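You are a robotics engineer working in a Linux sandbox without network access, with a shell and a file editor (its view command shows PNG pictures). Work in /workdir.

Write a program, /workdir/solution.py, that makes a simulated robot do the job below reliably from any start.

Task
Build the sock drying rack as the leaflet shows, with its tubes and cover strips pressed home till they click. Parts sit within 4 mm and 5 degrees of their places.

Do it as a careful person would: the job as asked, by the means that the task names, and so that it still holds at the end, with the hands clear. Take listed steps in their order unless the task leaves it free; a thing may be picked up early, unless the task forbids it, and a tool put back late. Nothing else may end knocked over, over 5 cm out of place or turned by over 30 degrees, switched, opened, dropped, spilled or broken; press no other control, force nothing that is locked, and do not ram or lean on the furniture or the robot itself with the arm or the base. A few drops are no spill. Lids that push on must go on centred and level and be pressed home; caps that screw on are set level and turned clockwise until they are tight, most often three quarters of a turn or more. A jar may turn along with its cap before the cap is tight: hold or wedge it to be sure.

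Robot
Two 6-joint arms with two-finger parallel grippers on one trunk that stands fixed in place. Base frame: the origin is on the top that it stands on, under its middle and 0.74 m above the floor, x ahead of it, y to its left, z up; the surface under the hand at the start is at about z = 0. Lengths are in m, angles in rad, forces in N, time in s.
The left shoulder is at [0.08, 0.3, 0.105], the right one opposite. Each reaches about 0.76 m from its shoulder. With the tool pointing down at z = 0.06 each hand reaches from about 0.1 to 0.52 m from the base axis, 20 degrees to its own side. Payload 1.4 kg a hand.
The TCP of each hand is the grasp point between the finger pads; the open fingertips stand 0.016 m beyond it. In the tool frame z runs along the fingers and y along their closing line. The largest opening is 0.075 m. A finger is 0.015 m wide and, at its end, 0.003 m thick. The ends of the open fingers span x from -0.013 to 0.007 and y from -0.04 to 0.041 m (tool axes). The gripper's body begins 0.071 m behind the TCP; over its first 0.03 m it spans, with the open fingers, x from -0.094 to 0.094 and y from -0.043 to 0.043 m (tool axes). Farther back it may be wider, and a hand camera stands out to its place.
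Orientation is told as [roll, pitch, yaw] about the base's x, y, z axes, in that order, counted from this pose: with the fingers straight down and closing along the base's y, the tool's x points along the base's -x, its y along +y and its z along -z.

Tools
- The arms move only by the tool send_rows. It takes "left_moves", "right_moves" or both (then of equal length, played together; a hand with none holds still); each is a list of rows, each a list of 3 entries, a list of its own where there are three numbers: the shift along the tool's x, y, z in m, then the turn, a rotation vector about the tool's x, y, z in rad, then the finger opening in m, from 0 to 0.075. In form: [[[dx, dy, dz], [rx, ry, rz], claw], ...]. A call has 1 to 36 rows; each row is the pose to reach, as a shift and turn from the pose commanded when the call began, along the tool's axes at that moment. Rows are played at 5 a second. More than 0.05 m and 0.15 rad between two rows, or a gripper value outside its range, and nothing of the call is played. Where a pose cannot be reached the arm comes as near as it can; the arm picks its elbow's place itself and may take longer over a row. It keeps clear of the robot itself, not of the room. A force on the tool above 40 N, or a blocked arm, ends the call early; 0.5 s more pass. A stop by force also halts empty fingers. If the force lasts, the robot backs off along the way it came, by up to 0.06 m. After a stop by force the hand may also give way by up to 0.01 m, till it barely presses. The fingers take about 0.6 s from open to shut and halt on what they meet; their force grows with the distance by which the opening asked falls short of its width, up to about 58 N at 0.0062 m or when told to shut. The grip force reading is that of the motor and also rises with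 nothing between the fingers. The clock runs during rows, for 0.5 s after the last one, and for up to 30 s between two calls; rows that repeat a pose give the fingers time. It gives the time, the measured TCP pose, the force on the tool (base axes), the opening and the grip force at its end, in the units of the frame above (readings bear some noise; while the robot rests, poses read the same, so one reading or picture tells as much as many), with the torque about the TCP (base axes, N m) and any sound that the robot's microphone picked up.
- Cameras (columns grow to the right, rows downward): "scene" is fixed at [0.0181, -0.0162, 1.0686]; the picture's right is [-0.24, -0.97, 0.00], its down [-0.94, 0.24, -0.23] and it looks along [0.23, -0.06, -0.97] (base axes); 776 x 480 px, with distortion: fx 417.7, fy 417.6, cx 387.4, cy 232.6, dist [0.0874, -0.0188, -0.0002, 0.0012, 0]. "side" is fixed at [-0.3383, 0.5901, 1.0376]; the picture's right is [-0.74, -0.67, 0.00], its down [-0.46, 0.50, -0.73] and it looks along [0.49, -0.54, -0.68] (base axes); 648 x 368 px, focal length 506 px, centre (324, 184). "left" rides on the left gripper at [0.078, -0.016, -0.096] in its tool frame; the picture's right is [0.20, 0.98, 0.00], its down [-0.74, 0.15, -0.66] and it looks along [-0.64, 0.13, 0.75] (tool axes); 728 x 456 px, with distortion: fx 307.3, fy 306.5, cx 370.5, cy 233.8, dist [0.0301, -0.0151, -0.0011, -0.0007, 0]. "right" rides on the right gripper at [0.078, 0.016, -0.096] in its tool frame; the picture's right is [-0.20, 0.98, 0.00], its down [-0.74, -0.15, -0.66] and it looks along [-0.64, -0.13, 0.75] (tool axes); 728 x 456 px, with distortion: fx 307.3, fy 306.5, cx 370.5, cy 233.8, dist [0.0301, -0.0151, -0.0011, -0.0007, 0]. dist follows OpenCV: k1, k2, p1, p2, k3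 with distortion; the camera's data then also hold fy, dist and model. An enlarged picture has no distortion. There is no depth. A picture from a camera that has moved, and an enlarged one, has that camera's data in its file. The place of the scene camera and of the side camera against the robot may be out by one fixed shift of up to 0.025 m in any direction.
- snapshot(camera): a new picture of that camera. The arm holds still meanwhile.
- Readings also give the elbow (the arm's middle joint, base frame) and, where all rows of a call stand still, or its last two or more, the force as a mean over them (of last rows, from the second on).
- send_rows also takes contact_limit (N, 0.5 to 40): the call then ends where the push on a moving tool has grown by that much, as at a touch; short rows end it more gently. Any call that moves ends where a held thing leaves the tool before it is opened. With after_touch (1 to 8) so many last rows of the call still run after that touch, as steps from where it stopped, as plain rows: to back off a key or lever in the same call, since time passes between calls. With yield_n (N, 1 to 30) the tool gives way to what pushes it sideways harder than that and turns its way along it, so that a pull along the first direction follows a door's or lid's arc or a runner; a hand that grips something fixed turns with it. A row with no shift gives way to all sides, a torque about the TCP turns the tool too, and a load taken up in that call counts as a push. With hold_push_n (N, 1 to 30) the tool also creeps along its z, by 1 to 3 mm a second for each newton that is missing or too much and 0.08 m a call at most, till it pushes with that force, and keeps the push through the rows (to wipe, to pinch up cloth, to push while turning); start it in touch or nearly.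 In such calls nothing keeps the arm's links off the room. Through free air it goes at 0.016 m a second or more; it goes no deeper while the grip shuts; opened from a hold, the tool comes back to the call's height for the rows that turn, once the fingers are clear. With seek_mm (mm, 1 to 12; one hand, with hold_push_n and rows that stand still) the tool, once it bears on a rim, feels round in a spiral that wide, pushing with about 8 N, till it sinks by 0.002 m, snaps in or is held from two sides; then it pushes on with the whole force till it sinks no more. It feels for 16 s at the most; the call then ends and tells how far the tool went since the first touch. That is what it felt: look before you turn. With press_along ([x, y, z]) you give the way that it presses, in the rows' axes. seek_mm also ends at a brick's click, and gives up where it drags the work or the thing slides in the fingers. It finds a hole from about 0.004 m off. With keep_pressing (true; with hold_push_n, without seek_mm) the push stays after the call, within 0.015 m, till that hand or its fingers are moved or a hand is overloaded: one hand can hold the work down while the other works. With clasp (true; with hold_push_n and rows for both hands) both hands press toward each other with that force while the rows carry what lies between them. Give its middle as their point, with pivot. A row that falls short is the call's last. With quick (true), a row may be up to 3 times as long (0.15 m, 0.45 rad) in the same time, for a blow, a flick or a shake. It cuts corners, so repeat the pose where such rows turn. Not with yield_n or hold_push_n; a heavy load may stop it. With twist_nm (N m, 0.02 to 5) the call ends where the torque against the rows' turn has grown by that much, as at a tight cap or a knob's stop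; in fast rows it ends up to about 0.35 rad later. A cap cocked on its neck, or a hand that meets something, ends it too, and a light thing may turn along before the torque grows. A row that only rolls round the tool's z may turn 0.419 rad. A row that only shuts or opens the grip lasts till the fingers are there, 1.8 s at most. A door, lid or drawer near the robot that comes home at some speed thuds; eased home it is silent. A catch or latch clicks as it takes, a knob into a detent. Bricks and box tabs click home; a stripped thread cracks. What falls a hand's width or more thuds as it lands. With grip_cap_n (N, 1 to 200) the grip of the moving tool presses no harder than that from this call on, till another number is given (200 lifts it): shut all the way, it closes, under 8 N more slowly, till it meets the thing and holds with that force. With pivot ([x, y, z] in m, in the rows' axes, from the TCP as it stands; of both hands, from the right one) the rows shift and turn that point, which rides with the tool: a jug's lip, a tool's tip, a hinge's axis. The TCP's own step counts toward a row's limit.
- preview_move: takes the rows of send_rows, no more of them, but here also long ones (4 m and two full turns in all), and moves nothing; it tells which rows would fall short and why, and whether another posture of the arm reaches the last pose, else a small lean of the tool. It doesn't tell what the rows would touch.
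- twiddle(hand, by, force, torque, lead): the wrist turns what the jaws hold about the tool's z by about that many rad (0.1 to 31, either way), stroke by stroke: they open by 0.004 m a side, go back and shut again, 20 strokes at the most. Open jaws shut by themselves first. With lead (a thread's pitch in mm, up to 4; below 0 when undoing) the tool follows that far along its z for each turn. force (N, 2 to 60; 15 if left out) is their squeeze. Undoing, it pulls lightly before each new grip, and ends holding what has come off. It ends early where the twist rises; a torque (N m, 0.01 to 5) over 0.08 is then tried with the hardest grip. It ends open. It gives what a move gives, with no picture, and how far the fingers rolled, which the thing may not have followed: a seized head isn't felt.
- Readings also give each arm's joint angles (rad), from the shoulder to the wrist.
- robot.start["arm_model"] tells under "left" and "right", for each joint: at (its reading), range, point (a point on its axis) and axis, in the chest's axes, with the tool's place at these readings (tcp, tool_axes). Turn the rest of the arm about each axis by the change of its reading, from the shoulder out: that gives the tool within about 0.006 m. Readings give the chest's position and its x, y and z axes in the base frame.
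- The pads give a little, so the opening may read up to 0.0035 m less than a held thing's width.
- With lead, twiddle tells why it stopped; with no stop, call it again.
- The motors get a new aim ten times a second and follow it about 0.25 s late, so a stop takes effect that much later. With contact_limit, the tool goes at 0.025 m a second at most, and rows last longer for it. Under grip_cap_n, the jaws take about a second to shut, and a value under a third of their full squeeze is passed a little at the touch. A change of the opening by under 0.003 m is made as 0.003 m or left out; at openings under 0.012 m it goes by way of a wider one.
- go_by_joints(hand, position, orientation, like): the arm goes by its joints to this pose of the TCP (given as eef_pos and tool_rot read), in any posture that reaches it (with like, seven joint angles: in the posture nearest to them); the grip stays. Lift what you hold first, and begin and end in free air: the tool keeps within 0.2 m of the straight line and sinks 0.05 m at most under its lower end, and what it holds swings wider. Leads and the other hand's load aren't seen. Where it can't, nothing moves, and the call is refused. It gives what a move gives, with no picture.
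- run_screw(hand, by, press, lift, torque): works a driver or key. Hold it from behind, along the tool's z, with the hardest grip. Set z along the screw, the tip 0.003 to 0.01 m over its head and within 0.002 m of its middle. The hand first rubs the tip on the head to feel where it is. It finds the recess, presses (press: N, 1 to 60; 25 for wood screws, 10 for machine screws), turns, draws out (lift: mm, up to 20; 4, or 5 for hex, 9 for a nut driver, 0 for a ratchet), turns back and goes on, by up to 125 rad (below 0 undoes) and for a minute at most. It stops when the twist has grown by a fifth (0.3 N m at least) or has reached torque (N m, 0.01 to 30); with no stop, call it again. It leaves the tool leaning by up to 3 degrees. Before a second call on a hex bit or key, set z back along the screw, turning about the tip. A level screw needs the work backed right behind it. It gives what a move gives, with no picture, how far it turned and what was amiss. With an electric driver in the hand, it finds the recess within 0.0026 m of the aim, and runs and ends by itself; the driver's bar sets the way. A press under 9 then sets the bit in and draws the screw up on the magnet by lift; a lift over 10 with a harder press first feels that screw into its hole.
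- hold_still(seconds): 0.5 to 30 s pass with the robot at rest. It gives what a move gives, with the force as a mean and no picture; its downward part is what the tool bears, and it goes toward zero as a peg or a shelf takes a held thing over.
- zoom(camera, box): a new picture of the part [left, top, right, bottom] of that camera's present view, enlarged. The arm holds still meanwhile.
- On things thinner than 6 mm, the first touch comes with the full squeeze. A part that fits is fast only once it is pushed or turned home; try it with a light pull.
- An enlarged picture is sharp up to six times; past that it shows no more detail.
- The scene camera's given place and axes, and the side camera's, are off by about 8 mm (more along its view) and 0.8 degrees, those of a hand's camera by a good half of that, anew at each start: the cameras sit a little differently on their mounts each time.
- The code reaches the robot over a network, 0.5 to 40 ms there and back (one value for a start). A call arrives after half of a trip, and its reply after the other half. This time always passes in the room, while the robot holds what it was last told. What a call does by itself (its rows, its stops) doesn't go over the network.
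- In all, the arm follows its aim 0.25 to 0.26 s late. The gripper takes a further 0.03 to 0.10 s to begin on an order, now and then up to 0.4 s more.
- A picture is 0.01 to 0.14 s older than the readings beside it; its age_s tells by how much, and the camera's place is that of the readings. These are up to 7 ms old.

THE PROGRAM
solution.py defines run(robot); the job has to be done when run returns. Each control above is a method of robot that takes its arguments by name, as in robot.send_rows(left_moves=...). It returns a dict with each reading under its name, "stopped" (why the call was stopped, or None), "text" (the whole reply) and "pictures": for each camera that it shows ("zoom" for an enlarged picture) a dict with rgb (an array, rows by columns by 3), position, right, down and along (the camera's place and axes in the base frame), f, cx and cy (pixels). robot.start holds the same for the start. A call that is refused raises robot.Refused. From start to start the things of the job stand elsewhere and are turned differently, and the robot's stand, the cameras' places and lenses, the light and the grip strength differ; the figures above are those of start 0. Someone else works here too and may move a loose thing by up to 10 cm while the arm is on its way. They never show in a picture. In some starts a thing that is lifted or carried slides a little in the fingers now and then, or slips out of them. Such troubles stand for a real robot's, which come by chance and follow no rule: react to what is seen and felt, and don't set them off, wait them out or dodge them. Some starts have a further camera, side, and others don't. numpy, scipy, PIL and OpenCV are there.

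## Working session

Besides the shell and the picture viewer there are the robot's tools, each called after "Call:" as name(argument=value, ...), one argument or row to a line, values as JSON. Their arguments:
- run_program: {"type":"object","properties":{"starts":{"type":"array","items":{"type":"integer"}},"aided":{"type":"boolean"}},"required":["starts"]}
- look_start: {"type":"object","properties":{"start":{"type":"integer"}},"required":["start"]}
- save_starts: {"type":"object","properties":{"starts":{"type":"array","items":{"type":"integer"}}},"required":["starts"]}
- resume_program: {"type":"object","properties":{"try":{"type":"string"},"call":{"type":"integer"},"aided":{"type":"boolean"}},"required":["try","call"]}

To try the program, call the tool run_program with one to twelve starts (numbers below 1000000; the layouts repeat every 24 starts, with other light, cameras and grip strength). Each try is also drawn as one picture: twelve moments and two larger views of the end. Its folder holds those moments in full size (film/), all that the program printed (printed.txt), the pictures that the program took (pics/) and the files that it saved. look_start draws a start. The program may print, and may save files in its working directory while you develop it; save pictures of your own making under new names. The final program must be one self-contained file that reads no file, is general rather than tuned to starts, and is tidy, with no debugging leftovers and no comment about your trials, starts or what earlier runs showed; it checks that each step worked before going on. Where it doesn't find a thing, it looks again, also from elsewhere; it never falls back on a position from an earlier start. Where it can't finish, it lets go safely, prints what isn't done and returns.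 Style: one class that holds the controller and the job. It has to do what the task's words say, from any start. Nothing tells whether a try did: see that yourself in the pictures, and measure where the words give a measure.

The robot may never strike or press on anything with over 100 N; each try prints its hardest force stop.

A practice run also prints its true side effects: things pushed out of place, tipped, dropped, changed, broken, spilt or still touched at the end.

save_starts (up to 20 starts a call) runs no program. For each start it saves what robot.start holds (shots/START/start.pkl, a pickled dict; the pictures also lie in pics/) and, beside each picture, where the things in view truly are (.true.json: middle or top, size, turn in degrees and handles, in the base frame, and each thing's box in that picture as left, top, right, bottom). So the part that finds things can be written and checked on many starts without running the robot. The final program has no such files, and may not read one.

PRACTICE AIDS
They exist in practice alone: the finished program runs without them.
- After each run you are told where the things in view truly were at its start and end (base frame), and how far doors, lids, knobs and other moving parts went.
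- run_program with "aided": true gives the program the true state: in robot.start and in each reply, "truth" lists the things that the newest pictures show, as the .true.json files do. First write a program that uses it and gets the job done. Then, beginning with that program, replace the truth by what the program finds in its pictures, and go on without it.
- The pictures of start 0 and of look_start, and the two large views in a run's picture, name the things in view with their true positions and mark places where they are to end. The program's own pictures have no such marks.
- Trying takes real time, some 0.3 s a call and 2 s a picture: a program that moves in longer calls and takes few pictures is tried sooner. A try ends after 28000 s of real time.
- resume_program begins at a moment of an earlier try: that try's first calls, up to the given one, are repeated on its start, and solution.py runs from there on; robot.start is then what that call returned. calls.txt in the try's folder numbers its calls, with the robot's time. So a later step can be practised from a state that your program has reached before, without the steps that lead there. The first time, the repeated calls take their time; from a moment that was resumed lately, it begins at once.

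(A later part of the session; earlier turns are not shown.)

```bash
cd /workdir; cat src/main.py | sed -n 420,770p
```

```text
        screens = [thing for thing in self.things if thing is not arm.load] + [*arm.links.values(), *arm.fingers]
        shown = [np.mean(cast(screens, eye, points)[0] > np.linalg.norm(points - eye, axis=1) - 0.02) for eye in eyes[best]]
        q, watcher.watching = q[best[np.argsort(-merit[best] * np.square(shown))]], False
        while len(q) and not watcher.watching:
            with contextlib.suppress(RuntimeError):
                self.travel(watcher, q[0])
                watcher.watching = True
            q = q[span(watcher.q, q) < span(watcher.q, q[0]) - 0.05]

    def calibrate(self, arm):
        """Learns where the camera sits on the hand, then the arm's errors from views of the kit."""
        fit_edges([arm.camera.view], arm.fingers, [arm.camera], arm.fingers, 12)
        marks = [apply(where(self.base), (x, y, SOCKET_TOP)) for x, y in SOCKETS]
        marks += [apply(where(bar), (x, 0, 0.02)) for bar in self.of_kind("rail", "strip") for x in (-0.07, 0.07)]
        for least, distance in ((5, 0.5), (4, 0.55), (3, 0.6), (3, 0.7)):
            choices = self.viewpoints(arm, SURVEYING, np.array(marks), least, distance)
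            if len(choices) > 25:
                break
        for _ in range(min(10, len(choices))):
            novelty = np.min([span(choices, q) for q, _, _ in arm.sightings] or [-span(choices, choices.mean(0))], 0)
            self.travel(arm, choices[novelty.argmax()])
            choices = np.delete(choices, novelty.argmax(), 0)
            self.look(arm)
            if len(arm.sightings) == 5:
                break
        self.park(arm)

    # ------------------------------------------------------------ choosing

    def visits(self, arm, part, pose, grasps, seating=False):
        """Costs and turns of the best visits by each grasp; after a failure, chance has a say in the choice."""
        costs, turns = best_visits(arm, part.kind, pose, grasps, self.obstacles(arm, part), seating)
        return costs + self.rng.uniform(0, 2 * part.failures, len(costs)), turns

    def efforts(self, part, place):
        """What it costs each arm, by each grasp, to take a part where it is or to put it into a seat."""
        grasps = HANDLING[part.kind].grasps
        return np.array([self.visits(arm, part, where(place), grasps, place is not part)[0] for arm in self.arms])

    def best_turn(self, arm, part, pose, grasp, seating=False):
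        cost, turn = self.visits(arm, part, pose, grasp[None], seating)
        if np.isinf(cost[0]):
            raise RuntimeError("the place is out of reach")
        return turn[0]

    def free_seats(self, kind):
        return [seat for seat in self.seats[kind] if not any(part.seat is seat for part in self.kit)]

    def bare_spots(self, part):
        """Some places on the bare table where a part can be laid down; what rolls is not, unless it has fallen."""
        if part.kind in ("tube", "rod") and not part.astray:
            return []
        poses = shifted(self.rng.uniform((0.12, -0.6, 0), (0.48, 0.6, 0), (800, 3)))
        lying = self.rng.choice(LAYING[part.kind][:None if part.astray else 1], len(poses))
        poses = poses @ turned(2, self.rng.uniform(0, np.pi, len(poses))) @ lying
        beads = load_beads(part.kind, inv(poses))
        obstacles = obstacles_of([self.body] + [thing for thing in self.things if thing is not part])
        free = distance_to(obstacles, beads[..., :3], beads[..., 3]) > 0.03
        poses = poses[free & is_bare(self.scene.view, beads).all(1)]
        return [make_thing("seat", pose) for pose in poses[:12 + 6 * part.failures]]

    def choose(self, kind):
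        """The next part of a kind to move: with which arm, by which grasp, and where to.
        If no grasp suits both its place and its seat, it is first laid down somewhere handier."""
        how, seats = HANDLING[kind], self.free_seats(kind)
        parts = [part for part in self.of_kind(kind) if not part.seat]
        take = np.array([self.efforts(part, part) for part in parts]) + how.awkward
        give = np.array([self.efforts(parts[0], seat) for seat in seats])
        direct = np.minimum((take[:, None] + give).min((2, 3)), 1e3)
        cramped = [min(np.linalg.norm(where(seat)[:2, 3] - foot[:2]) for foot in ARM_FOOT.values()) for seat in seats]
        urgency = direct + 10 * ramp(np.array(cramped), 0.25, 0.05)  # what will hem an arm in comes last
        urgency -= 100 * np.array([[part.astray] for part in parts])
        i, j = min(zip(*linear_sum_assignment(direct)), key=lambda pair: urgency[pair])
        options = [(take[i] + give[j], seats[j])]
        for spot in self.bare_spots(parts[i]) if direct[i, j] > 2 * DETOUR else ():
            via = self.efforts(parts[i], spot)
            options.append((take[i] + via + (via + give[j] + how.awkward).min(initial=100) + DETOUR, spot))
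        costs, seat = min(options, key=lambda option: option[0].min())
        side, grasp = np.unravel_index(costs.argmin(), costs.shape)
        return self.arms[side], parts[i], how.grasps[grasp], seat

    def destination(self, arm):
        """Where a part goes that is still held after a mishap: the oftener it failed, the sooner back down."""
        part = arm.load
        seats, spares = self.free_seats(part.kind), [part.origin] + self.bare_spots(part)
        costs = [self.visits(arm, part, where(seat), self.grasp_of(arm)[None], True)[0][0]
                 + (seat in spares) * 20 * (1.7 - arm.failures) for seat in seats + spares]
        return (seats + spares)[np.argmin(costs)]

    # ------------------------------------------------------------ handling parts

    def grasp_of(self, arm):
        return inv(where(arm.load)) @ where(arm.tool)

    def grips(self, arm, part):
        sideways = abs(where(part)[:3, 2] @ where(arm.tool)[:3, 1]) > 0.7
        return -0.004 < arm.gap - HANDLING[part.kind].widths[int(sideways)] < 0.003

    def take_hold(self, arm, part, grasp):
        """Notes that the part rides on the grip, a frame at the TCP whose x runs along the part."""
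        x, _, z = np.ptp(HANDLING[part.kind].ends, axis=0) @ grasp[:3, :3]
        arm.load, arm.failures = part, 0
        arm.held_at = arm.grip.local = turned(1, np.arctan2(-z, x))
        put(part, where(arm.tool) @ inv(grasp), arm.grip, None)

    def set_down(self, part, seat):
        """Notes that the part rests in a place."""
        put(part, where(seat), seat.parent and lineage(seat)[-1], play_of(part, 2, 1) + spread((0, 0, 2), (0, 1, 0)))
        part.seat = seat if seat in self.seats.get(part.kind, ()) else None

    def pick(self, arm, part, grasp):
        turn = self.best_turn(arm, part, where(part), grasp)
        arm.opening = HANDLING[part.kind].opening
        ready = easy_posture(arm, stations(part.kind, where(part) @ turn @ grasp)[0])
        self.travel(arm, ready)
        self.settle(arm, ready)
        part.play, expected = play_of(part, 2, 1) + part.astray * spread(2, 1), where(part)
        fit = self.look(arm, [part], [part], None if part.parent or part.kind == "tube" else part)
        if self.gone(fit, [part]) or np.abs(misplacement(part, expected)).max() > 0.01:
            raise RuntimeError(f"the {part.kind} is no longer where it was")
        self.glide(arm, where(part) @ turn @ grasp, within=0.002)
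        miss = twist(inv(where(part) @ turn @ grasp) @ where(arm.tool))
        self.play(arm, [arm.q] * 3, 0)
        part.origin = make_thing("seat", part.local, part.parent)
        if not self.grips(arm, part):
            self.lose(part)
            raise RuntimeError(f"the fingers missed the {part.kind}")
        self.take_hold(arm, part, grasp @ untwist(miss * (1, 0, 1, 0, 1, 0)))
        above = stations(part.kind, where(arm.tool))[3]
        arm.lifted = easy_posture(arm, above)
        self.glide(arm, above)

    def look_at_work(self, arm, seat, sliding=None):
        """Looks at the part in work together with its seat and what bears that."""
        bearers = lineage(seat)[1:]
        around = self.group_of(bearers[-1]) if bearers else []
        for thing in bearers:
            thing.local = thing.seat.local if thing.seat else levelled(thing.local)
            thing.play = play_of(thing, 0.3, 0.2) if thing.parent else play_of(thing, 1.5, 0.7)
        loose = bearers + [self.part] * (arm.load is None and not self.part.clicks)
        fit = self.look(arm, loose, around + [self.part], sliding)
        if self.gone(fit, around) or self.gone(fit, [self.part]):
            raise RuntimeError(f"the {self.part.kind} or its seat is not where it should be")

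    def line_up(self, arm, seat, turn):
        """Brings the held part to hover exactly over its seat."""
        part = arm.load
        self.look_at_work(arm, seat, arm.grip)
        for attempt in range(6):
            hover = shifted((HANDLING[part.kind].depth + HOVER) * UP) @ where(seat) @ turn
            self.settle(arm, posture(arm, hover @ self.grasp_of(arm)))
            self.look_at_work(arm, seat, arm.grip)
            off = np.linalg.norm(misplacement(part, where(seat) @ turn)[:, :2], axis=1).max()
            if off < (0.0008 if part.kind == "strip" else 0.0012) + 0.0001 * attempt or not seat.parent:
                break

    def press(self, arm, T, point, force):
        q = posture(arm, T)
        slant = SLANTS[press_costs(arm, q[None]).argmin()]
        aim = np.clip(q + press_offset(arm, q, point, force, slant), Q_LOW, Q_HIGH)
        return self.play(arm, paced(arm.command, aim, 0.008) + [aim] * 2)

    def press_home(self, arm, part, T, point):
        """Presses ever harder till the part clicks, then eases off."""
        for force in PRESSES:
            if not part.clicks and (arm.load is None or self.grips(arm, part)):
                with contextlib.suppress(RuntimeError):
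                    self.press(arm, T, point, force)
        self.play(arm, paced(arm.command, posture(arm, T), 0.015))

    def insert(self, arm, seat, turn):
        """Lowers the lined-up part, with a wiggle if it catches on a rim, and tells whether it went in."""
        part, depth = arm.load, HANDLING[arm.load.kind].depth
        T = where(seat) @ turn @ self.grasp_of(arm)
        rest = max(depth - 0.01, 0)
        entered = shifted(rest * UP) @ T

        def height():
            return misplacement(part, where(seat) @ turn)[:, 2].max()

        self.glide(arm, entered, 0.006)
        if height() > rest + 0.004:
            self.shake(arm, posture(arm, shifted(((where(arm.tool) - T)[2, 3] - 0.003) * UP) @ T), 1.5)
            self.press(arm, entered, entered[:3, 3], 6)
            if height() > rest + 0.006:
                return False
        self.glide(arm, T, 0.006)
        self.press(arm, T, T[:3, 3], 6)
        if not part.clicks:
            self.look_at_work(arm, seat)
        aside = np.abs(misplacement(part, where(seat) @ turn).mean(0)[:2]).max()
        return part.clicks or (height() < max(depth - 0.0075, 0.0045) and aside < 0.005)

    def draw_out(self, arm, seat, turn):
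        """Lifts a part that seems to have missed its seat. If the rack comes along, it is set back down instead."""
        rack, T, depth = self.group_of(self.base), where(arm.tool), HANDLING[arm.load.kind].depth
        engaged = seat.parent is self.base and misplacement(arm.load, where(seat) @ turn)[:, 2].min() < depth - 0.005
        self.glide(arm, shifted((depth + 0.01) * UP) @ T)
        stuck = engaged and self.gone(self.look(arm, [self.base], rack), rack)
        if stuck:
            self.glide(arm, T, 0.006)
        return not stuck

    def release(self, arm, seat):
        """Lets go of the held part in a seat and takes the hand away."""
        part = arm.load
        self.play(arm, paced(arm.command, arm.q, 0.015))
        self.play(arm, [arm.q] * 2, HANDLING[part.kind].opening)
        self.set_down(part, seat)
        arm.load = None
        self.glide(arm, stations(part.kind, where(arm.tool))[0])

    def place(self, arm, seat):
        part = arm.load
        turn = self.best_turn(arm, part, where(seat), self.grasp_of(arm), True)
        self.travel(arm, easy_posture(arm, stations(part.kind, where(seat) @ turn @ self.grasp_of(arm))[3]))
        self.post_watcher(arm, seat)
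        for _ in range(3):
            self.line_up(arm, seat, turn)
            if self.insert(arm, seat, turn) or not self.draw_out(arm, seat, turn):
                break
        else:
            raise RuntimeError(f"the {part.kind} does not go in")
        if seat in self.seats["tube"]:
            self.press_home(arm, part, where(seat) @ turn @ self.grasp_of(arm), where(seat)[:3, 3])
        self.release(arm, seat)
        if not part.clicks:
            self.look_at_work(arm, seat)
        if seat in self.seats["rail"]:
            cover = self.seats["strip"][self.seats["rail"].index(seat)]
            put(cover, where(part) @ shifted(RAIL_TOP * UP), part, None)

    def press_with_fingertips(self, part):
        """Presses on a seated part, at one spot after the other, till it clicks."""
        how = HANDLING["spot"]
        for spot in PRESS_SPOTS[part.kind]:
            point = apply(where(part), spot)
            visits = [best_visits(arm, "spot", shifted(point), how.grasps, self.obstacles(arm, part), True)
                      for arm in self.arms]
            costs = np.array([cost + how.awkward for cost, _ in visits])
            if part.clicks or np.isinf(costs.min()):
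                continue
            costs += self.rng.uniform(0, part.failures, costs.shape)
            side, grasp = np.unravel_index(costs.argmin(), costs.shape)
            arm, touch = self.arms[side], visits[side][1][grasp] @ how.grasps[grasp]
            self.park(self.other(arm))
            arm.opening = 0
            self.travel(arm, easy_posture(arm, stations("spot", shifted(point) @ touch)[3]))
            self.look_at_work(arm, part.seat)
            point = apply(where(part), spot)
            _, T, hover, above = stations("spot", shifted(point) @ touch)
            self.settle(arm, posture(arm, hover), 3)
            self.glide(arm, T, 0.006)
            self.press_home(arm, part, T, point)
            self.glide(arm, above)
        if not part.clicks:
            raise RuntimeError(f"the {part.kind} does not click")

    # ------------------------------------------------------------ the whole job

    def recover(self, arm):
        """After a mishap: finds out whether the hand still holds its part, and takes it out of the work."""
        part = arm.load
        arm.failures += 1
        if part and part.clicks:
            self.release(arm, self.seat)
        elif part:
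            self.hear(self.robot.hold_still(seconds=1))
            if not self.grips(arm, part):
                arm.load = None
                self.lose(part)
        if self.space_for(arm)(arm.q[None])[0] < 0.03:
            self.play(arm, [arm.q] * 2, None if arm.load else min(arm.gap + 0.015, max(arm.opening, 0.042)))
            self.rise(arm, where(arm.tool)[2, 3] + 0.05)

    def unfinished(self):
        """The parts that are not home yet, in the leaflet's order."""
        return [part for kind in self.seats for part in self.kit
                if part.kind == kind and not (part.seat and (part.clicks or kind not in PRESS_SPOTS))]

    def advance(self):
        """Takes the next step."""
        kind = self.unfinished()[0].kind
        waiting = [part for part in self.unfinished() if part.kind == kind and part.seat]
        loaded = [arm for arm in self.arms if arm.load]
        if loaded:
            self.seat = self.destination(loaded[0])
            self.place(loaded[0], self.seat)
        elif waiting:
            self.part = waiting[0]
            self.press_with_fingertips(self.part)
        else:
            arm, self.part, grasp, self.seat = self.choose(kind)
            self.pick(arm, self.part, grasp)
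            self.place(arm, self.seat)

    def prepare(self):
        """Finds the kit and calibrates the arms on it."""
        for arm in self.arms:
            self.rise(arm, 0.3)
        self.survey()
        if self.base in self.missing():
            raise RuntimeError("the base is nowhere to be seen")
        for arm in self.arms:
            self.calibrate(arm)
        self.body.local = shifted(np.mean([arm.errors[12:15] for arm in self.arms], 0))
        self.outset = self.snapshot(self.scene)

    def assemble(self):
        for _ in range(MOST_STEPS):
            try:
                if not self.outset:
                    self.prepare()
                self.inspect()
                if not self.unfinished():
                    return
                self.advance()
            except self.troubles as trouble:
                print(trouble)
                self.part.failures += 1
                for arm in self.arms:
                    with contextlib.suppress(*self.troubles):
                        self.recover(arm)
                if self.part.failures >= MOST_FAILURES:
                    return

    def put_back(self, arm):
        """Sets the held part down where it was taken from, or on the bare table."""
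        for seat in [arm.load.origin] + self.bare_spots(arm.load):
            with contextlib.suppress(*self.troubles):
                if arm.load:
                    grasp = self.grasp_of(arm)
                    T = where(seat) @ self.best_turn(arm, arm.load, where(seat), grasp, True) @ grasp
                    self.travel(arm, easy_posture(arm, stations(arm.load.kind, T)[3]))
                    self.settle(arm, posture(arm, stations(arm.load.kind, T)[2]), 3)
                    self.glide(arm, T, 0.006)
                    self.release(arm, seat)

    def build(self):
        self.assemble()
        for arm in self.arms:
            if arm.load:
                self.put_back(arm)
        with contextlib.suppress(*self.troubles):
            self.park_both()
        if self.unfinished():
            print("Not done:", ", ".join(part.kind for part in self.unfinished()))


def run(robot):
    RackBuilder(robot).build()
```

```bash
cd /workdir; cat src/plan.py
```

```text
# ---------------------------------------------------------------- planning

def chain(*beads):
    """Spheres (x, y, z, radius); between two given ones comes the count of steps from one to the next."""
    steps = [np.linspace(a, b, count + 1)[1:] for a, count, b in zip(beads[::2], beads[1::2], beads[2::2])]
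    return np.vstack([beads[0], *steps])


def bar_grasps(height, offsets):
    """Tool poses across a lying bar, and how awkward each is."""
    offset, tilt = (grid.ravel() for grid in np.meshgrid(offsets, np.radians(np.arange(-30, 46, 7.5))))
    poses = shifted(np.outer(offset, EX) + height * UP) @ turned(1, -tilt) @ TOOL_DOWN
    return poses, ((offset - 0.01) / 0.06) ** 2 + (tilt / 0.7) ** 2


def side_grasps(middle, height, offsets):
    """The same across a bar that lies on its side, facing either end."""
    poses, awkward = bar_grasps(height, offsets)
    return shifted(middle * UP) @ turned(0, np.pi / 2) @ either_way(2, poses), np.tile(awkward, 2)


def tube_grasps(heights, tilts, short=0.0):
    """Tool poses on a standing tube, with the TCP so much short of its axis, and how awkward each is."""
    height, tilt = (grid.ravel() for grid in np.meshgrid(heights, np.radians(tilts)))
    poses = shifted(np.outer(height, UP) - np.outer(short * np.sign(tilt), EX)) @ turned(1, -tilt) @ TOOL_DOWN
    return poses, ((height - 0.085) / 0.06) ** 2 + ((np.abs(tilt) - 0.6) / 0.5) ** 2


def with_makeshifts(usual, makeshifts):
    """Adds grasps that are meant for a part which has fallen."""
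    return np.concatenate([usual[0], makeshifts[0]]), np.r_[usual[1], makeshifts[1] + 25]


def fingertip_poses():
    """Tool poses that put the lowest corner of the shut fingertips on a spot."""
    tilt, roll = (np.radians(grid.ravel()) for grid in np.meshgrid(np.arange(5, 56, 5), np.arange(-135, 181, 45)))
    corners = np.outer(0.0015 + 0.004 * np.cos(roll), EX) + 0.0145 * UP
    return turned(1, -tilt) @ TOOL_DOWN @ turned(2, roll) @ shifted(-corners), (tilt / 0.6) ** 2 + (roll / 3) ** 2


def either_way(axis, turns):
    """The given turns of a part, each also with its ends swapped about that axis."""
    return np.concatenate([turns, turned(axis, np.pi) @ turns])


def handling(widths, opening, depth, grasps, alike, beads, ends, leeway=(0,)):
    """How a kind of part is handled: `widths` are the gaps of a grip along its y and its z, `depth` is how far it
    goes into its seat, `alike` are the turns that leave it looking the same, and `leeway` the steps by which
    the hand may be askew where reach is short."""
    return SimpleNamespace(widths=widths, opening=opening, depth=depth, grasps=grasps[0], awkward=grasps[1],
                           alike=alike, beads=np.vstack(beads), ends=np.array(ends, float), leeway=np.array(leeway))


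SPINS = np.radians(np.arange(0, 360, 12))
LEEWAY = range(-4, 5)
ALONG_BAR = np.linspace(-0.08, 0.08, 9)
TUBE_GRASPS = with_makeshifts(tube_grasps((0.085, 0.1, 0.12, 0.14), np.arange(15, 70, 9)),
                              tube_grasps((0.09, 0.115, 0.14), (-90, -75, -60, -47, 60, 70, 80, 90), 0.0085))
RAIL_GRASPS = with_makeshifts(bar_grasps(0.033, ALONG_BAR), side_grasps(0.028, 0.007, (-0.034, 0, 0.034)))
ROD_GRASPS = with_makeshifts(bar_grasps(0.006, (-0.085, -0.06, -0.03, 0, 0.03, 0.06, 0.085)),
                             bar_grasps(0.0095, (-0.085, -0.04, 0, 0.04, 0.085)))
STRIP_GRASPS = with_makeshifts(bar_grasps(0.0175, ALONG_BAR), side_grasps(STRIP_TOP / 2, 0.0175, ALONG_BAR[::2]))
HANDLING = {
    "tube": handling((0.016, 0.016), 0.046, 0.028, TUBE_GRASPS, either_way(0, turned(2, SPINS)),
                     [chain((0, 0, 0.008, TUBE_R), 9, (0, 0, 0.152, TUBE_R))], [(0, 0, 0), (0, 0, 0.06)]),
    "rail": handling((0.02, 0.022), 0.042, 0.017, RAIL_GRASPS, either_way(2, [np.eye(4)]),
                     [chain((-0.1, 0, 0.029, 0.012), 12, (0.1, 0, 0.029, 0.012)),
                      chain((-SOCKET_Y, 0, 0.012, 0.014), 1, (SOCKET_Y, 0, 0.012, 0.014))],
                     [(-SOCKET_Y, 0, 0), (SOCKET_Y, 0, 0)], LEEWAY),
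    "rod": handling((0.01, 0.01), 0.028, 0.012, ROD_GRASPS, either_way(2, turned(0, SPINS)),
                    [chain((-0.126, 0, 0, 0.006), 18, (0.126, 0, 0, 0.006))], [(-SOCKET_X, 0, 0), (SOCKET_X, 0, 0)]),
    "strip": handling((0.02, 0.01), 0.042, 0.008, STRIP_GRASPS, either_way(2, [np.eye(4)]),
                      [chain((-0.103, y, 0.005, 0.005), 12, (0.103, y, 0.005, 0.005)) for y in (-0.005, 0.005)],
                      [(-PEG_X, 0, 0), (PEG_X, 0, 0)], LEEWAY)}
HANDLING["tube"].alike[len(SPINS):, 2, 3] = TUBE_LENGTH
HANDLING["spot"] = handling((0, 0), 0, 0.006, fingertip_poses(), turned(2, SPINS), [(0, 0, 0.005, 0)], [(0, 0, 0)])
HOVER = 0.008  # gap under a part while it is lined up with its seat
LEAST_OUTREACH = 0.045
SLANTS = (0, 0.07, 0.14, 0.21, 0.28)
PRESSES = (14, 22, 28, 34)  # N, tried in turn till a part clicks

LINK_BEADS = {1: chain((0, 0, 0.19, 0.038), 2, (0, 0, 0.27, 0.045)),
              2: chain((-0.03, 0, 0.02, 0.07), 1, (-0.06, 0, 0.1, 0.04), 3, (-0.06, 0, 0.245, 0.045)),
              3: chain((-0.02, 0, 0.07, 0.06))}
PALM_BEADS = np.vstack([chain((-0.05, 0, -0.18, 0.045), 2, (-0.05, 0, -0.11, 0.042))]
                       + [chain((-0.084, y, -0.076, 0.016), 3, (-0.004, y, -0.076, 0.016)) for y in (-0.032, 0, 0.032)])
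FINGER_BEADS = chain((-0.002, 0, -0.05, 0.0105), 4, (0.004, 0, -0.014, 0.0035), 4, (0.005, 0, 0.013, 0.002), 1,
                     (-0.003, 0, 0.013, 0.002), 4, (-0.025, 0, -0.016, 0.003), 3, (-0.045, 0, -0.043, 0.008), 3,
                     (-0.088, 0, -0.059, 0.009))


def arm_beads(arm, q, gap, load=None):
    """Centres and radii of spheres that fill an arm in the postures q; `load` holds more, in the tool's frame."""
    fingers = [FINGER_BEADS + np.outer(gap / 2 + FINGER_BEADS[:, 3], (0, side, 0, 0)) for side in (-1, 1)]
    eye = arm.camera.local[:3, 3]
    camera = chain((0, eye[1], -0.116, 0.013), 2, (0.05, eye[1], -0.116, 0.013), 1, (*(eye + (0.009, 0, -0.011)), 0.03))
    sets = [*LINK_BEADS.items(), (6, np.vstack([PALM_BEADS, camera, *fingers]))] + ([] if load is None else [(6, load)])
    frames = true_frames(arm.hand, arm.errors, q)
    centres = [beads[..., :3] @ frames[:, link, :3, :3].transpose(0, 2, 1) + frames[:, link, None, :3, 3]
               for link, beads in sets]
    radii = [beads.reshape(-1, *beads.shape[-2:])[0, :, 3] for _, beads in sets]
    return np.float32(np.concatenate(centres, 1)), np.float32(np.concatenate(radii))


def load_beads(kind, grasps):
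    """The spheres of a held part in the tool's frame."""
    beads = HANDLING[kind].beads
    placed = np.c_[beads[:, :3], np.ones(len(beads))] @ np.swapaxes(inv(grasps), -1, -2)
    placed[..., 3] = beads[:, 3]
    return placed


def obstacles_of(things, other_arm=None):
    """The rounded boxes that an arm has to keep clear of."""
    boxes = [(where(thing) @ shifted(row[:3]), row[3:]) for thing in things for row in thing.shape.bulk]
    if other_arm:
        centres, radii = arm_beads(other_arm, other_arm.q[None], 0)
        boxes += [(shifted(centre), (0, 0, 0, r + 0.035)) for centre, r in zip(centres[0], radii) if r > 0.02]
        boxes += [(where(other_arm.tool) @ shifted((-0.04, 0, -0.04)), (0.05, 0.05, 0.05, 0.02))]
    frames, sizes = np.float32(inv([T for T, _ in boxes])), np.float32([size for _, size in boxes])
    return SimpleNamespace(turns=frames[:, :3, :3].transpose(1, 2, 0).copy(), shifts=frames[:, :3, 3].T,
                           halves=sizes[:, :3].T, radii=sizes[:, 3])


def distance_to(obstacles, centres, radii):
    """The least distance from each row of spheres to the obstacles."""
    nearest = []
    for points in np.array_split(centres.reshape(-1, 3), 1 + centres.size // 6000):
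        squares = sum(np.maximum(np.abs(points @ turn + shift) - half, 0) ** 2
                      for turn, shift, half in zip(obstacles.turns, obstacles.shifts, obstacles.halves))
        nearest.append((np.sqrt(squares) - obstacles.radii).min(1))
    return (np.concatenate(nearest).reshape(centres.shape[:2]) - radii).min(1)


def rest_on(part, bearers, eye):
    """Raises and tilts a fallen part along the line of sight, just enough for it to lie on what is under it."""
    beads = load_beads(part.kind, inv(where(part)))
    close = np.linalg.norm(np.diff(beads, axis=0), axis=1) < 0.02
    beads = np.vstack([beads, *np.linspace(beads[:-1][close], beads[1:][close], 4)])
    middle = beads[:, :3].mean(0)
    sight = unit(eye - middle)
    lift, tilt = (grid.ravel() for grid in np.meshgrid(np.arange(0, 0.06, 0.002), np.arange(-14, 15) * 0.025))
    moves = np.c_[np.outer(lift, sight), np.outer(tilt, unit(np.cross(sight, beads[1, :3] - beads[0, :3])))]
    moves = shifted(middle) @ untwist(moves) @ shifted(-middle)
    centres = np.array([apply(move, beads[:, :3]) for move in moves])
    sunk = distance_to(obstacles_of(bearers), centres, beads[:, 3]) < -0.004
    best = np.argmin(sunk + lift + 0.05 * np.abs(tilt))
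    part.local = shifted(0.003 * UP * bool(lift[best] or tilt[best])) @ moves[best] @ part.local


def surroundings(things, other_arm):
    """The obstacles for an arm, and those of them that are no part of the robot."""
    obstacles = obstacles_of(things, other_arm)
    obstacles.outer = obstacles_of([thing for thing in things if thing.kind != "body"])
    return obstacles


def clearance(arm, q, gap, load, obstacles):
    """The least distance, in each posture, to the obstacles and from the hand to the upper arm.
    Near the shoulder the arm strays little, so a distance there counts threefold."""
    shoulder = true_frames(arm.hand, arm.errors, q)[:, None, 1, :3]
    root = distance_to(obstacles.outer, shoulder[..., 3] + np.linspace(0.05, 0.17, 6)[:, None] * shoulder[..., 2], 0.035)
    centres, radii = arm_beads(arm, q, gap, load)
    upper, hand = slice(len(LINK_BEADS[1])), slice(sum(map(len, LINK_BEADS.values())), None)
    own = np.linalg.norm(centres[:, hand, None] - centres[:, None, upper], axis=3) - radii[hand, None] - radii[upper]
    return np.min([distance_to(obstacles, centres, radii), own.min((1, 2)), 3 * root], 0)


GUARDED = obstacles_of([make_thing("guard", np.eye(4))])


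def guard_clearance(arm, q):
    """How far postures are from those that the robot refuses as too near to its own body."""
    beads = np.array([(-0.037, 0, -0.075, 0.08), (0.085, arm.camera.local[1, 3], -0.111, 0.03),
                      (-0.002, -0.039, -0.008, 0.032), (-0.002, 0.039, -0.008, 0.032)])
    frames = shifted(ARM_FOOT[arm.hand]) @ link_frames(q)
    centres = beads[:, :3] @ frames[:, 6, :3, :3].transpose(0, 2, 1) + frames[:, 6, None, :3, 3]
    upper_arm = np.linspace(frames[:, 1, :3, 3], frames[:, 2, :3, 3], 9, axis=1)
    own = np.linalg.norm(centres[:, None] - upper_arm[:, :, None], axis=3) - beads[:, 3] - 0.03
    return np.minimum(distance_to(GUARDED, centres, beads[:, 3]), own.min((1, 2)))


def outreach(q):
    """How far the wrist stands out from the arm's upright axis; near it, the arm's yaw is ill defined."""
    wrist = link_frames(q)[..., 4, :, 3]
    return wrist[..., 0] * np.cos(q[..., 0]) + wrist[..., 1] * np.sin(q[..., 0])


def posture(arm, T):
    return motor_angles(arm.hand, arm.errors, T @ inv(arm.bias))


def easy_posture(arm, T):
    """Postures that bring the TCP to T, with the fingers swung outward as far as the wrist's limit demands."""
    T = T.copy()
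    out = T[..., :3, 3] - T[..., :3, :3] @ TCP_OFFSET - ARM_FOOT[arm.hand]
    yaw = np.arctan2(out[..., 1], out[..., 0])
    for _ in range(9):
        q = posture(arm, T)
        excess = np.nan_to_num(np.maximum(q[..., 3] - Q_HIGH[3], (Q_LOW[2] - q[..., 2]) / 3) + 0.04, nan=0.15)
        if np.all(excess < 0.002):
            break
        swing = turned(2, yaw) @ turned(1, -0.8 * np.clip(excess, 0, 0.25)) @ turned(2, -yaw)
        T[..., :3, :3] = (swing @ T)[..., :3, :3]
    return q


def stations(kind, T):
    """Where the tool passes when it takes or sets down a part at T: empty, there, hovering, and clear above."""
    depth = HANDLING[kind].depth
    lean = T[..., 2:3, 1]
    between_fingers = unit(UP - lean * T[..., :3, 1] - lean ** 2 * T[..., :3, 2])
    away = T @ shifted((0, 0, -0.055)) if kind == "tube" else shifted(0.045 * between_fingers) @ T
    return away, T, shifted((depth + HOVER) * UP) @ T, shifted((depth + 0.035) * UP) @ T


def press_offset(arm, q, point, force, slant=0.0):
    """By how much the motors' aim has to lead the posture q for the tool to press down at a point.
    With a slant, that share of the force goes outward, away from the arm's foot."""
    outward = turned(2, q[..., 0])[..., :3, 0]
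    push = force * (slant * outward - UP)[..., None, :]
    return joint_torques(true_frames(arm.hand, arm.errors, q), point, push) * (1 / STIFFNESS + ERROR_MEAN[6:12])


def press_costs(arm, q):
    """For each slant: how hard it is to press from the postures q; inf where the robot would not take such an aim."""
    tips, costs = true_frames(arm.hand, arm.errors, q)[:, 6, :3, 3], []
    for slant in SLANTS:
        aim = q + press_offset(arm, q, tips, PRESSES[-2], slant)
        taken = (headroom(aim) > 0) & (outreach(aim) > 0.7 * LEAST_OUTREACH) & (guard_clearance(arm, aim) > 0.008)
        costs.append(np.where(taken, (np.abs(aim - q)[:, 3:].max(1) / 0.35) ** 2 + 15 * slant, np.inf))
    return np.array(costs)


def visit_costs(arm, kind, poses, grasps, obstacles, seating):
    """How hard it is to take or seat a part at poses, given in rows with one for each grasp; inf if impossible."""
    T = (poses @ grasps).reshape(-1, 4, 4)
    costs = np.full(len(T), np.inf)
    able = np.flatnonzero(headroom(joint_angles(inv(shifted(ARM_FOOT[arm.hand])) @ T)) > -0.1)
    away, at, hover, above = stations(kind, T[able])
    q = np.array([easy_posture(arm, away), posture(arm, at), posture(arm, hover), easy_posture(arm, above)])
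    room = headroom(q[1:3]).min(0)
    good = (room > 0.04) & (headroom(q).min(0) > 0.01) & (outreach(q).min(0) > LEAST_OUTREACH)
    able, q, room = able[good], q[:, good], room[good]
    if len(able):
        how, load = HANDLING[kind], load_beads(kind, grasps[able % len(grasps)])
        space = np.min([clearance(arm, q[0], how.opening, None, obstacles) - 0.006,
                        clearance(arm, q[1], how.opening, None, obstacles),
                        clearance(arm, q[3], how.widths[0], load, obstacles) - 0.006], 0)
        stretch = 2 * ramp(q[2, :, 2], 1.0, 0.4) + ramp(np.abs(q[1, :, 4]), 0.7, 1.3) + ramp(outreach(q[1]), 0.13, 0.04)
        guard = np.min([guard_clearance(arm, postures) for postures in q], 0)
        effort = (3 * ramp(space, 0.012, 0) ** 3 + 2 * ramp(room, 0.2, 0.04) ** 2 + 2 * stretch ** 2
                  + 16 * ramp(guard, 0.035, -0.005) ** 2 + (space < 0.0005) * (50 - 5000 * space))
        costs[able] = np.where((space > -0.0018) & (guard > -0.005), effort, np.inf)
        if seating and kind in ("tube", "spot"):
            costs[able] += np.minimum(press_costs(arm, q[1]).min(0), np.inf if kind == "spot" else 8)
    return costs.reshape(len(poses), -1)


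def best_visits(arm, kind, pose, grasps, obstacles, seating=False):
    """For each grasp: the least cost of a visit to a part at that pose, and the turn of the part that gives it.
    Where reach is short, a bar is seated leaning over, or taken askew so that the fingers swing it round."""
    how = HANDLING[kind]
    if seating:
        askew = turned(0, np.outer(0.07 * how.leeway, np.ones(len(grasps))))
    else:
        askew = shifted(grasps[:, :3, 3]) @ turned(2, 0.17 * how.leeway)[:, None] @ shifted(-grasps[:, :3, 3])
    turns = (how.alike[:, None, None] @ askew).reshape(-1, *grasps.shape)
    steps = np.tile(np.abs(how.leeway), len(how.alike))[:, None]
    costs = visit_costs(arm, kind, pose @ turns, grasps, obstacles, seating) + 2 * (steps > 0) + 0.6 * steps ** 2
    return costs.min(0), turns[costs.argmin(0), np.arange(len(grasps))]


LEVERS = np.array([0.4, 0.4, 0.35, 0.25, 0.2, 0.12])  # m that the hand moves per rad of each joint


def span(a, b):
    return np.linalg.norm((b - a) * LEVERS, axis=-1)


def find_route(start, goal, space_at, rng):
    """Postures from start to goal with free straight moves between them (two random trees), or None."""
    ends = np.array([start, goal])
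    least = space_at(ends)
    least = np.minimum(0.7 * least, least - 0.002)

    def free(a, b):
        q = np.linspace(a, b, 2 + int(span(a, b) / 0.012))
        return np.all(space_at(q) >= np.minimum((least + 0.12 * span(ends, q[:, None])).min(1), 0.035))

    trees = [[[start]], [[goal]]]
    route = [start, goal] if free(start, goal) else None
    for attempt in range(1500):
        if route:
            return shorten(route, free, rng)
        side = attempt % 2
        aim = start + rng.uniform() * (goal - start) + rng.normal((0, -0.25, -0.25, 0, 0, 0), 0.25 + attempt / 1500)
        branch = min(trees[side], key=lambda path: span(path[-1], aim))
        step = (aim - branch[-1]) * min(1, rng.uniform(0.03, 0.25) / span(branch[-1], aim))
        node = np.clip(branch[-1] + step, Q_LOW + 0.05, Q_HIGH - 0.05)
        if free(branch[-1], node):
            trees[side].append(branch + [node])
            other = min(trees[1 - side], key=lambda path: span(path[-1], node))
            if free(node, other[-1]):
                route = (branch + [node] + other[::-1])[::-1 if side else 1]
    return None


def shorten(route, free, rng):
    for _ in range(12):
        i, j = np.sort(rng.integers(len(route), size=2))
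        if j > i + 1 and free(route[i], route[j]):
            route = route[:i + 1] + route[j:]
    return route


def paced(a, b, step=0.04):
    """Postures for the rows from a to b, easing in and out, with the tool moving by at most `step` a row."""
    if headroom(b) < -0.2:
        raise RuntimeError("a pose is out of reach")
    for count in range(1, 400):
        share = (1 - np.cos(np.linspace(0, np.pi, count + 1))) / 4 + np.linspace(0, 0.5, count + 1)
        q = a + share[:, None] * (b - a)
        tool = link_frames(q)[:, 6]
        moves = np.linalg.norm(twist(inv(tool[:-1]) @ tool[1:]).reshape(-1, 2, 3), axis=2)
        if np.all(moves < (step, 3.1 * step)) and np.abs(np.diff(q, axis=0)).max() < 4 * step:
            break
    return list(q[1:])
```

```bash
cd /workdir; cat src/kin.py; cat src/dev.py
```

```text
"""Builds the sock drying rack: four tubes, two rails, six rods and two cover strips, in that order.

All poses are found by fitting edge models of the parts to the pictures. The same fits
calibrate the cameras and the arms, whose readings alone are too coarse for the push fits.
"""

import contextlib
import itertools
import re
from types import SimpleNamespace

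import cv2
import numpy as np
from scipy.optimize import least_squares, linear_sum_assignment
from scipy.spatial import ConvexHull
from scipy.spatial.transform import Rotation

# ---------------------------------------------------------------- poses

EX, EY, UP = np.eye(3)
TOOL_DOWN = np.diag([-1.0, 1.0, -1.0, 1.0])


def unit(v):
    v = np.asarray(v, float)
    return v / np.maximum(np.linalg.norm(v, axis=-1, keepdims=True), 1e-12)


def shifted(offset):
    offset = np.asarray(offset, float)
    T = np.tile(np.eye(4), offset.shape[:-1] + (1, 1))
    T[..., :3, 3] = offset
    return T


def turned(axis, angle):
    """Rotation about coordinate axis 0, 1 or 2, for one angle or an array of them."""
    i, j = (axis + 1) % 3, (axis + 2) % 3
    T = np.tile(np.eye(4), np.shape(angle) + (1, 1))
    T[..., i, i] = T[..., j, j] = np.cos(angle)
    T[..., j, i] = np.sin(angle)
    T[..., i, j] = -T[..., j, i]
    return T


def inv(T):
    return np.linalg.inv(T)


def apply(T, points):
    return np.asarray(points, float) @ T[:3, :3].T + T[:3, 3]


def twist(T):
    """Shift and rotation vector of a pose, or of an array of poses."""
    return np.concatenate([T[..., :3, 3], Rotation.from_matrix(T[..., :3, :3]).as_rotvec()], -1)


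def untwist(v):
    T = shifted(v[..., :3])
    T[..., :3, :3] = Rotation.from_rotvec(v[..., 3:]).as_matrix()
    return T


def heading_of(T):
    return np.arctan2(T[1, 0], T[0, 0])


def levelled(T):
    """The pose with the same place and heading, standing flat on the table."""
    return shifted(T[:3, 3] * (1, 1, 0)) @ turned(2, heading_of(T))


def spread(shift, turn):
    """Standard deviations of a pose, from millimetres and degrees along its own axes."""
    return np.r_[np.broadcast_to(shift, 3) * 1e-3, np.radians(np.broadcast_to(turn, 3))]


def read_pose(reply, hand):
    turn = Rotation.from_euler("xyz", reply[hand + "_tool_rot"]).as_rotvec()
    return untwist(np.r_[reply[hand + "_eef_pos"], turn]) @ TOOL_DOWN


def camera_pose(picture):
    T = shifted(picture["position"])
    T[:3, :3] = np.array([picture["right"], picture["down"], picture["along"]]).T
    return untwist(twist(T))


# ---------------------------------------------------------------- arm model

ARM_FOOT = {"left": (0.06, 0.3, 0.105), "right": (0.06, -0.3, 0.105)}
JOINT_AXES = (2, 1, 1, 1, 0, 2)  # yaw, shoulder, elbow, wrist pitch, wrist side, roll
JOINT_PLACES = ((0, 0, 0), (0.02, 0, 0), (0, 0, 0.264), (-0.06, 0, 0.245), (0, 0, 0.0741), (0, 0, 0))
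TCP_OFFSET = np.array([0.044, 0.0, 0.1661])
Q_LOW = np.array([-2.58, -1.0, 0.4, -1.532, -1.35, -2.055])
Q_HIGH = np.array([2.58, 2.05, 3.0, 1.532, 1.35, 2.055])
FRICTION = np.array([0.008, 0.018, 0.02, 0.02, 0.02, 0.015])  # rad by which a joint stops short
STIFFNESS = np.array([80.0, 80.0, 80.0, 10.0, 10.0, 10.0])  # N m per rad
MASSES = ((1, 1.47, (0, 0, 0.13)), (2, 0.98, (-0.054, 0, 0.12)), (4, 0.85, (0, 0, -0.01)), (5, 0.6, (0, 0, 0.07)))


def link_frames(q):
    """The frames of the six links and of the tool, relative to the arm's foot."""
    q = np.asarray(q, float)
    frames, T = [], np.eye(4)
    for i, (axis, place) in enumerate(zip(JOINT_AXES, JOINT_PLACES)):
        joint = turned(axis, q[..., i])
        joint[..., :3, 3] = place
        T = T @ joint
        frames.append(T)
    return np.stack(frames + [T @ shifted(TCP_OFFSET)], -3)


def joint_angles(T):
    """The posture for tool poses given relative to the arm's foot; NaN where out of reach."""
    wrist = T[..., :3, 3] - T[..., :3, :3] @ TCP_OFFSET
    yaw = np.arctan2(wrist[..., 1], wrist[..., 0])
    L = turned(2, -yaw) @ T
    pitch = np.arctan2(L[..., 0, 2], L[..., 2, 2]) % (2 * np.pi)
    out = np.hypot(wrist[..., 0], wrist[..., 1]) - 0.02 - 0.0741 * np.sin(pitch)
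    high = wrist[..., 2] - 0.0741 * np.cos(pitch)
    upper, fore = 0.264, np.hypot(0.245, 0.06)
    cosine = (out ** 2 + high ** 2 - upper ** 2 - fore ** 2) / (2 * upper * fore)
    bend = np.where(np.abs(cosine) <= 1, np.arccos(np.clip(cosine, -1, 1)), np.nan)
    shoulder = np.arctan2(out, high) - np.arctan2(fore * np.sin(bend), upper + fore * cosine)
    elbow = bend + np.arctan2(0.06, 0.245)
    return np.stack([yaw, shoulder, elbow, pitch - shoulder - elbow,
                     -np.arcsin(np.clip(L[..., 1, 2], -1, 1)), np.arctan2(L[..., 1, 0], L[..., 1, 1])], -1)


def joint_torques(frames, point, force):
    """What a force at a point asks of each joint."""
    axes = np.stack([frames[..., i, :3, axis] for i, axis in enumerate(JOINT_AXES)], -2)
    return np.sum(axes * np.cross(point[..., None, :] - frames[..., :6, :3, 3], force), -1)


def gravity_torques(q):
    frames = link_frames(q)
    return sum(joint_torques(frames, frames[..., link, :3, :] @ np.r_[centre, 1], -9.81 * mass * UP)
               * (np.arange(6) <= link) for link, mass, centre in MASSES)


def headroom(q):
    """How far postures are from the nearest joint limit; negative beyond it."""
    return np.nan_to_num(np.minimum(q - Q_LOW, Q_HIGH - q).min(-1), nan=-1.0)


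# An arm's errors: joint offsets, sag per N m of gravity, pose of its foot, pose of its tool.
ERROR_MEAN = np.r_[np.zeros(6), 0, 0.001, 0.001, 0.006, 0.006, 0, np.zeros(12)]
ERROR_SPREAD = np.r_[0.012, 0.015, 0.02, 0.03, 0.035, 0.05, 1e-4, 0.001, 0.0015, 0.005, 0.006, 1e-4,
                     spread((20, 20, 3), (0.5, 0.8, 1.2)), spread(1.2, 0.3)]


def true_frames(hand, errors, q):
    """Where the links and the tool really are for motor angles q."""
    offsets, sag, foot, tool = errors.reshape(4, 6)
    frames = shifted(ARM_FOOT[hand]) @ untwist(foot) @ link_frames(q + offsets + sag * gravity_torques(q))
    frames[..., 6, :, :] = frames[..., 6, :, :] @ untwist(tool)
    return frames


def motor_angles(hand, errors, T):
    """The motor angles that really bring the tool to T."""
    offsets, sag, foot, tool = errors.reshape(4, 6)
    q = joint_angles(inv(shifted(ARM_FOOT[hand]) @ untwist(foot)) @ T @ inv(untwist(tool))) - offsets
    return q - sag * gravity_torques(q)


def fit_arm_errors(hand, sightings):
    """The errors that best explain where the tool was seen in various postures."""
    q, seen, covariance = (np.array(column) for column in zip(*sightings))
    whiten = inv(np.linalg.cholesky(covariance + np.diag(spread(0.5, 0.12) ** 2)))

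    def misfit(x):
        model = true_frames(hand, ERROR_MEAN + x * ERROR_SPREAD, q)[:, 6]
        off = np.einsum("nij,nj->ni", whiten, twist(inv(seen) @ model))
        return np.r_[(off / (1 + np.sum(off ** 2, 1, keepdims=True) / 20) ** 0.3).ravel(), x]

    return ERROR_MEAN + least_squares(misfit, np.zeros(24), ftol=1e-4, max_nfev=30).x * ERROR_SPREAD

# ======== dev only
import sys,pickle,time,traceback,os
np.set_printoptions(precision=1,suppress=True,linewidth=170)
DEV=SimpleNamespace(times={},truth=[],n=0,b=None,t=0,calls=0,t0=time.time(),out=open('log.txt','w',buffering=1))
def say(*a): print(f'[{DEV.calls} {DEV.t:.0f}s]',*a,file=DEV.out)
NAMES={'rack base':('base',.017),'notched rail':('rail',.0235),'cover strip':('strip',.005),'drying rod':('rod',0),'upright tube':('tube',.08),'tube holder':('holder',.016)}
def mid(t): return apply(where(t),[0,0,dict(NAMES.values()).get(t.kind,0)])
def versus(t):
    c=[x for x in DEV.truth if NAMES.get(x['name'],'?')[0]==t.kind]
    if not c: return f'{t.kind}@{mid(t)*1000}'
    x=min(c,key=lambda x:np.linalg.norm(x['centre']-mid(t)))
    return f"{t.kind} true {np.array(x['centre'])*1000} tilt {x['tilt']} est-true {(mid(t)-x['centre'])*1000}"
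class Spy:
    def __init__(s,r): s.r=r;s.start=r.start;s.Refused=r.Refused
    def __getattr__(s,n):
        def f(**k):
            t=time.time();r=getattr(s.r,n)(**k);e=DEV.times.setdefault(n+k.get('camera',''),[0,0]);e[0]+=1;e[1]+=time.time()-t;DEV.calls+=1;DEV.t=r.get('time',DEV.t)
            if r.get('truth') and r.get('pictures'):
                DEV.truth=r['truth']+([x for x in DEV.truth if all(x['name']!=y['name'] or np.abs(np.subtract(x['centre'],y['centre'])).max()>.003 for y in r['truth'])] if n=='zoom' else [])
            if r.get('pictures'): os.makedirs('rp',exist_ok=True);pickle.dump((n,k,[{a:b for a,b in p.items() if a!='rgb'} for p in r['pictures'].values()][0],r.get('truth')),open(f'rp/{DEV.calls}.pkl','wb'))
            extra=[l for l in r['text'].split('\n') if l and not l.startswith(('time','left_','right_','chest','taken','left joints allow','right joints allow','stops so far'))]
            if r.get('stopped'): say('STOPPED',r['stopped'])
            if extra and n not in('zoom',): say('TEXT',n,extra)
            return r
        return f
_fit=fit_edges
def fit_edges(views,things,free,occ,rounds=9):
    before=[t.local for t in free];F=_fit(views,things,free,occ,rounds);DEV.n+=1
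    os.makedirs('fits',exist_ok=True);tile([draw(F,v) for v in views],min(2,len(views)),f'fits/{DEV.n:03d}.jpg')
    sup={}
    for g in F.groups: sup.setdefault((g.view.camera,),None) if 0 else None
    kinds=sorted({t.kind for t in things})
    say(f'  fit {DEV.n}',' | '.join(c.kind+': '+' '.join('%s %.2f/%d'%(k,*s) for k in kinds for s in[support(F,[t for t in things if t.kind==k],c)] if s[1]) for c in {id(v.camera):v.camera for v in views}.values()))
    if len(free)<5: say('     ',*[f'{t.kind} {twist(inv(b)@t.local)*1000}' for t,b in zip(free,before)])
    return F
def wrap(name,after=None,before=None):
    f=getattr(RackBuilder,name)
    def g(self,*a,**k):
        if before: before(self,*a,**k)
        r=f(self,*a,**k)
        if after: after(self,r,*a,**k)
        return r
    setattr(RackBuilder,name,g)
def dpose(A,B): return np.r_[B[:3,3]-A[:3,3],twist(B@inv(A))[3:]]*1000
wrap('survey',lambda s,r:[say(versus(t)) for DEV.truth in[s.robot.start.get('truth',[])] for t in s.things] if not s.arms[0].sightings else 0)
wrap('calibrate',lambda s,r,a:say('errors',a.hand,len(a.sightings),a.errors*1000))
wrap('settle',lambda s,r,a,q,*k,**kw:say('settle',dpose(link_frames(q)[6],link_frames(a.q)[6])))
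DEV.trail=[]
DEV.joints=open('joints.txt','w',buffering=1)
def played(s,r,a,*k,**kw):
    DEV.trail.append(where(a.tool)[:3,3]);names=[f.name for f in traceback.extract_stack() if f.name not in('g','played')][-3:]
    print(DEV.calls,a.hand,'/'.join(names),a.load.kind if a.load else '-',*np.r_[DEV.q0,a.command-a.sag,a.sag+np.zeros(6),a.q].round(4).tolist(),file=DEV.joints)
wrap('play',played,lambda s,a,*k,**kw:setattr(DEV,'q0',a.q))
wrap('draw_out',lambda s,r,*a:r or say('!! STUCK'))
wrap('glide',lambda s,r,a,T,*k,**kw:say('glide',dpose(T,where(a.tool)),'F',r[a.hand+'_ft_force'],'gap',a.gap,*(['trail',*[(p-T[:3,3])@T[:3,:3]*1000 for p in DEV.trail]] if kw else [])),lambda *a,**k:DEV.trail.clear())
wrap('press',lambda s,r,a,T,p,f:say('press',f,dpose(T,where(a.tool)),'F',r.get(a.hand+'_mean force')))
_hits=agreement
def agreement(F,t):
    r=_hits(F,t);say('  hits',r);return r
wrap('look',lambda s,r,a,loose=(),*k,**kw:[say('   ',versus(t)) for t in [*loose,a.load] if t and t.shape])
_mis=misplacement
def misplacement(p,T):
    r=_mis(p,T);f=sys._getframe(1).f_code.co_name
    if f!='inspect' or abs(r).max()>.0015: say('misplaced',f,p.kind,r.ravel()*1000)
    return r
_align=align
def align(v,t,m,*a,**k):
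    b=m.local;r=_align(v,t,m,*a,**k);d=twist(inv(b)@m.local)*1000
    if r: say('  ALIGN',m.kind,t[0].kind,d)
    return r
wrap('insert',lambda s,r,*a:say('inserted' if r else '!! MISS'))
wrap('post_watcher',lambda s,r,a,t:say('watcher',s.other(a).watching,where(s.other(a).camera)[:3,3]*1000,s.other(a).q))
wrap('pick',before=lambda s,a,p,g:say('==== PICK',a.hand,p.kind,mid(p)*1000,'grasp',g[:3,3]*1000,np.degrees(np.arctan2(g[0,2],-g[2,2])).round()))
wrap('place',lambda s,r,a,t:say('==== PLACED' if s.part.seat else '==== LAID',s.part.kind,apply(inv(where(t)),mid(s.part))*1000),lambda s,a,t:say('==== PLACE',s.part.kind,t.local[:3,3]*1000,where(t)[:3,3]*1000))
wrap('best_turn',lambda s,r,a,p,T,g,*k:say('turn',np.degrees(Rotation.from_matrix(r[:3,:3]).as_euler('xyz')),'q',(posture(a,T@r@g)*100).round(),'guard',guard_clearance(a,posture(a,T@r@g)[None])*1000))
wrap('lose',before=lambda s,t:say('!! LOSE',t.kind,mid(t)*1000))
wrap('try_out',lambda s,r,t,*a:say('  try',t.kind,round(r[0],2),mid(t)*1000))
wrap('locate',lambda s,r,t,c:say('locate',t.kind,bool(r),versus(t)))
def keep(s,r):
    for t in s.of_kind(s.part.kind): t.seat and say('   ',versus(t))
    dump(s,f'st/{DEV.calls}.pkl')
wrap('inspect',keep)
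wrap('recover',before=lambda s,a:a is s.arms[0] and say('!! TROUBLE',traceback.format_exc().strip().split('\n')[-1],'IN',[f.name for f in traceback.extract_tb(sys.exc_info()[2]) if f.name!='g']))
wrap('press_with_fingertips',before=lambda s,t:say('==== PRESS'))
def dump(s,name,extra=None):
    cams=[s.scene]+[a.camera for a in s.arms]+[SimpleNamespace(view=s.outset)]*bool(s.outset);rgb=[c.view.rgb for c in cams]
    for c in cams: c.view.rgb=None
    os.makedirs(name.split('/')[0],exist_ok=True);pickle.dump({**{k:v for k,v in vars(s).items() if k not in('robot','troubles')},'extra':extra},open(name,'wb'))
    for c,x in zip(cams,rgb): c.view.rgb=x
wrap('look',before=lambda s,a,loose=(),subject=None,sliding=None:dump(s,f'lk/{DEV.calls}.pkl',(a,loose,subject,sliding)))
_run=run;RESUME=None
def run(robot):
    try:
        if RESUME:
            b=RackBuilder.__new__(RackBuilder);vars(b).update(pickle.loads(RESUME));b.robot=Spy(robot);b.troubles=RuntimeError,ValueError,robot.Refused
            for a in b.arms: a.sag=0;a.in_step=False
            b.outset=b.snapshot(b.scene);b.assemble()
        else: _run(Spy(robot))
    except Exception: say(traceback.format_exc());print(traceback.format_exc()[-600:])
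    print('real',round(time.time()-DEV.t0),'cpu',round(time.process_time()),{k:(a,round(b)) for k,(a,b) in DEV.times.items()})
```

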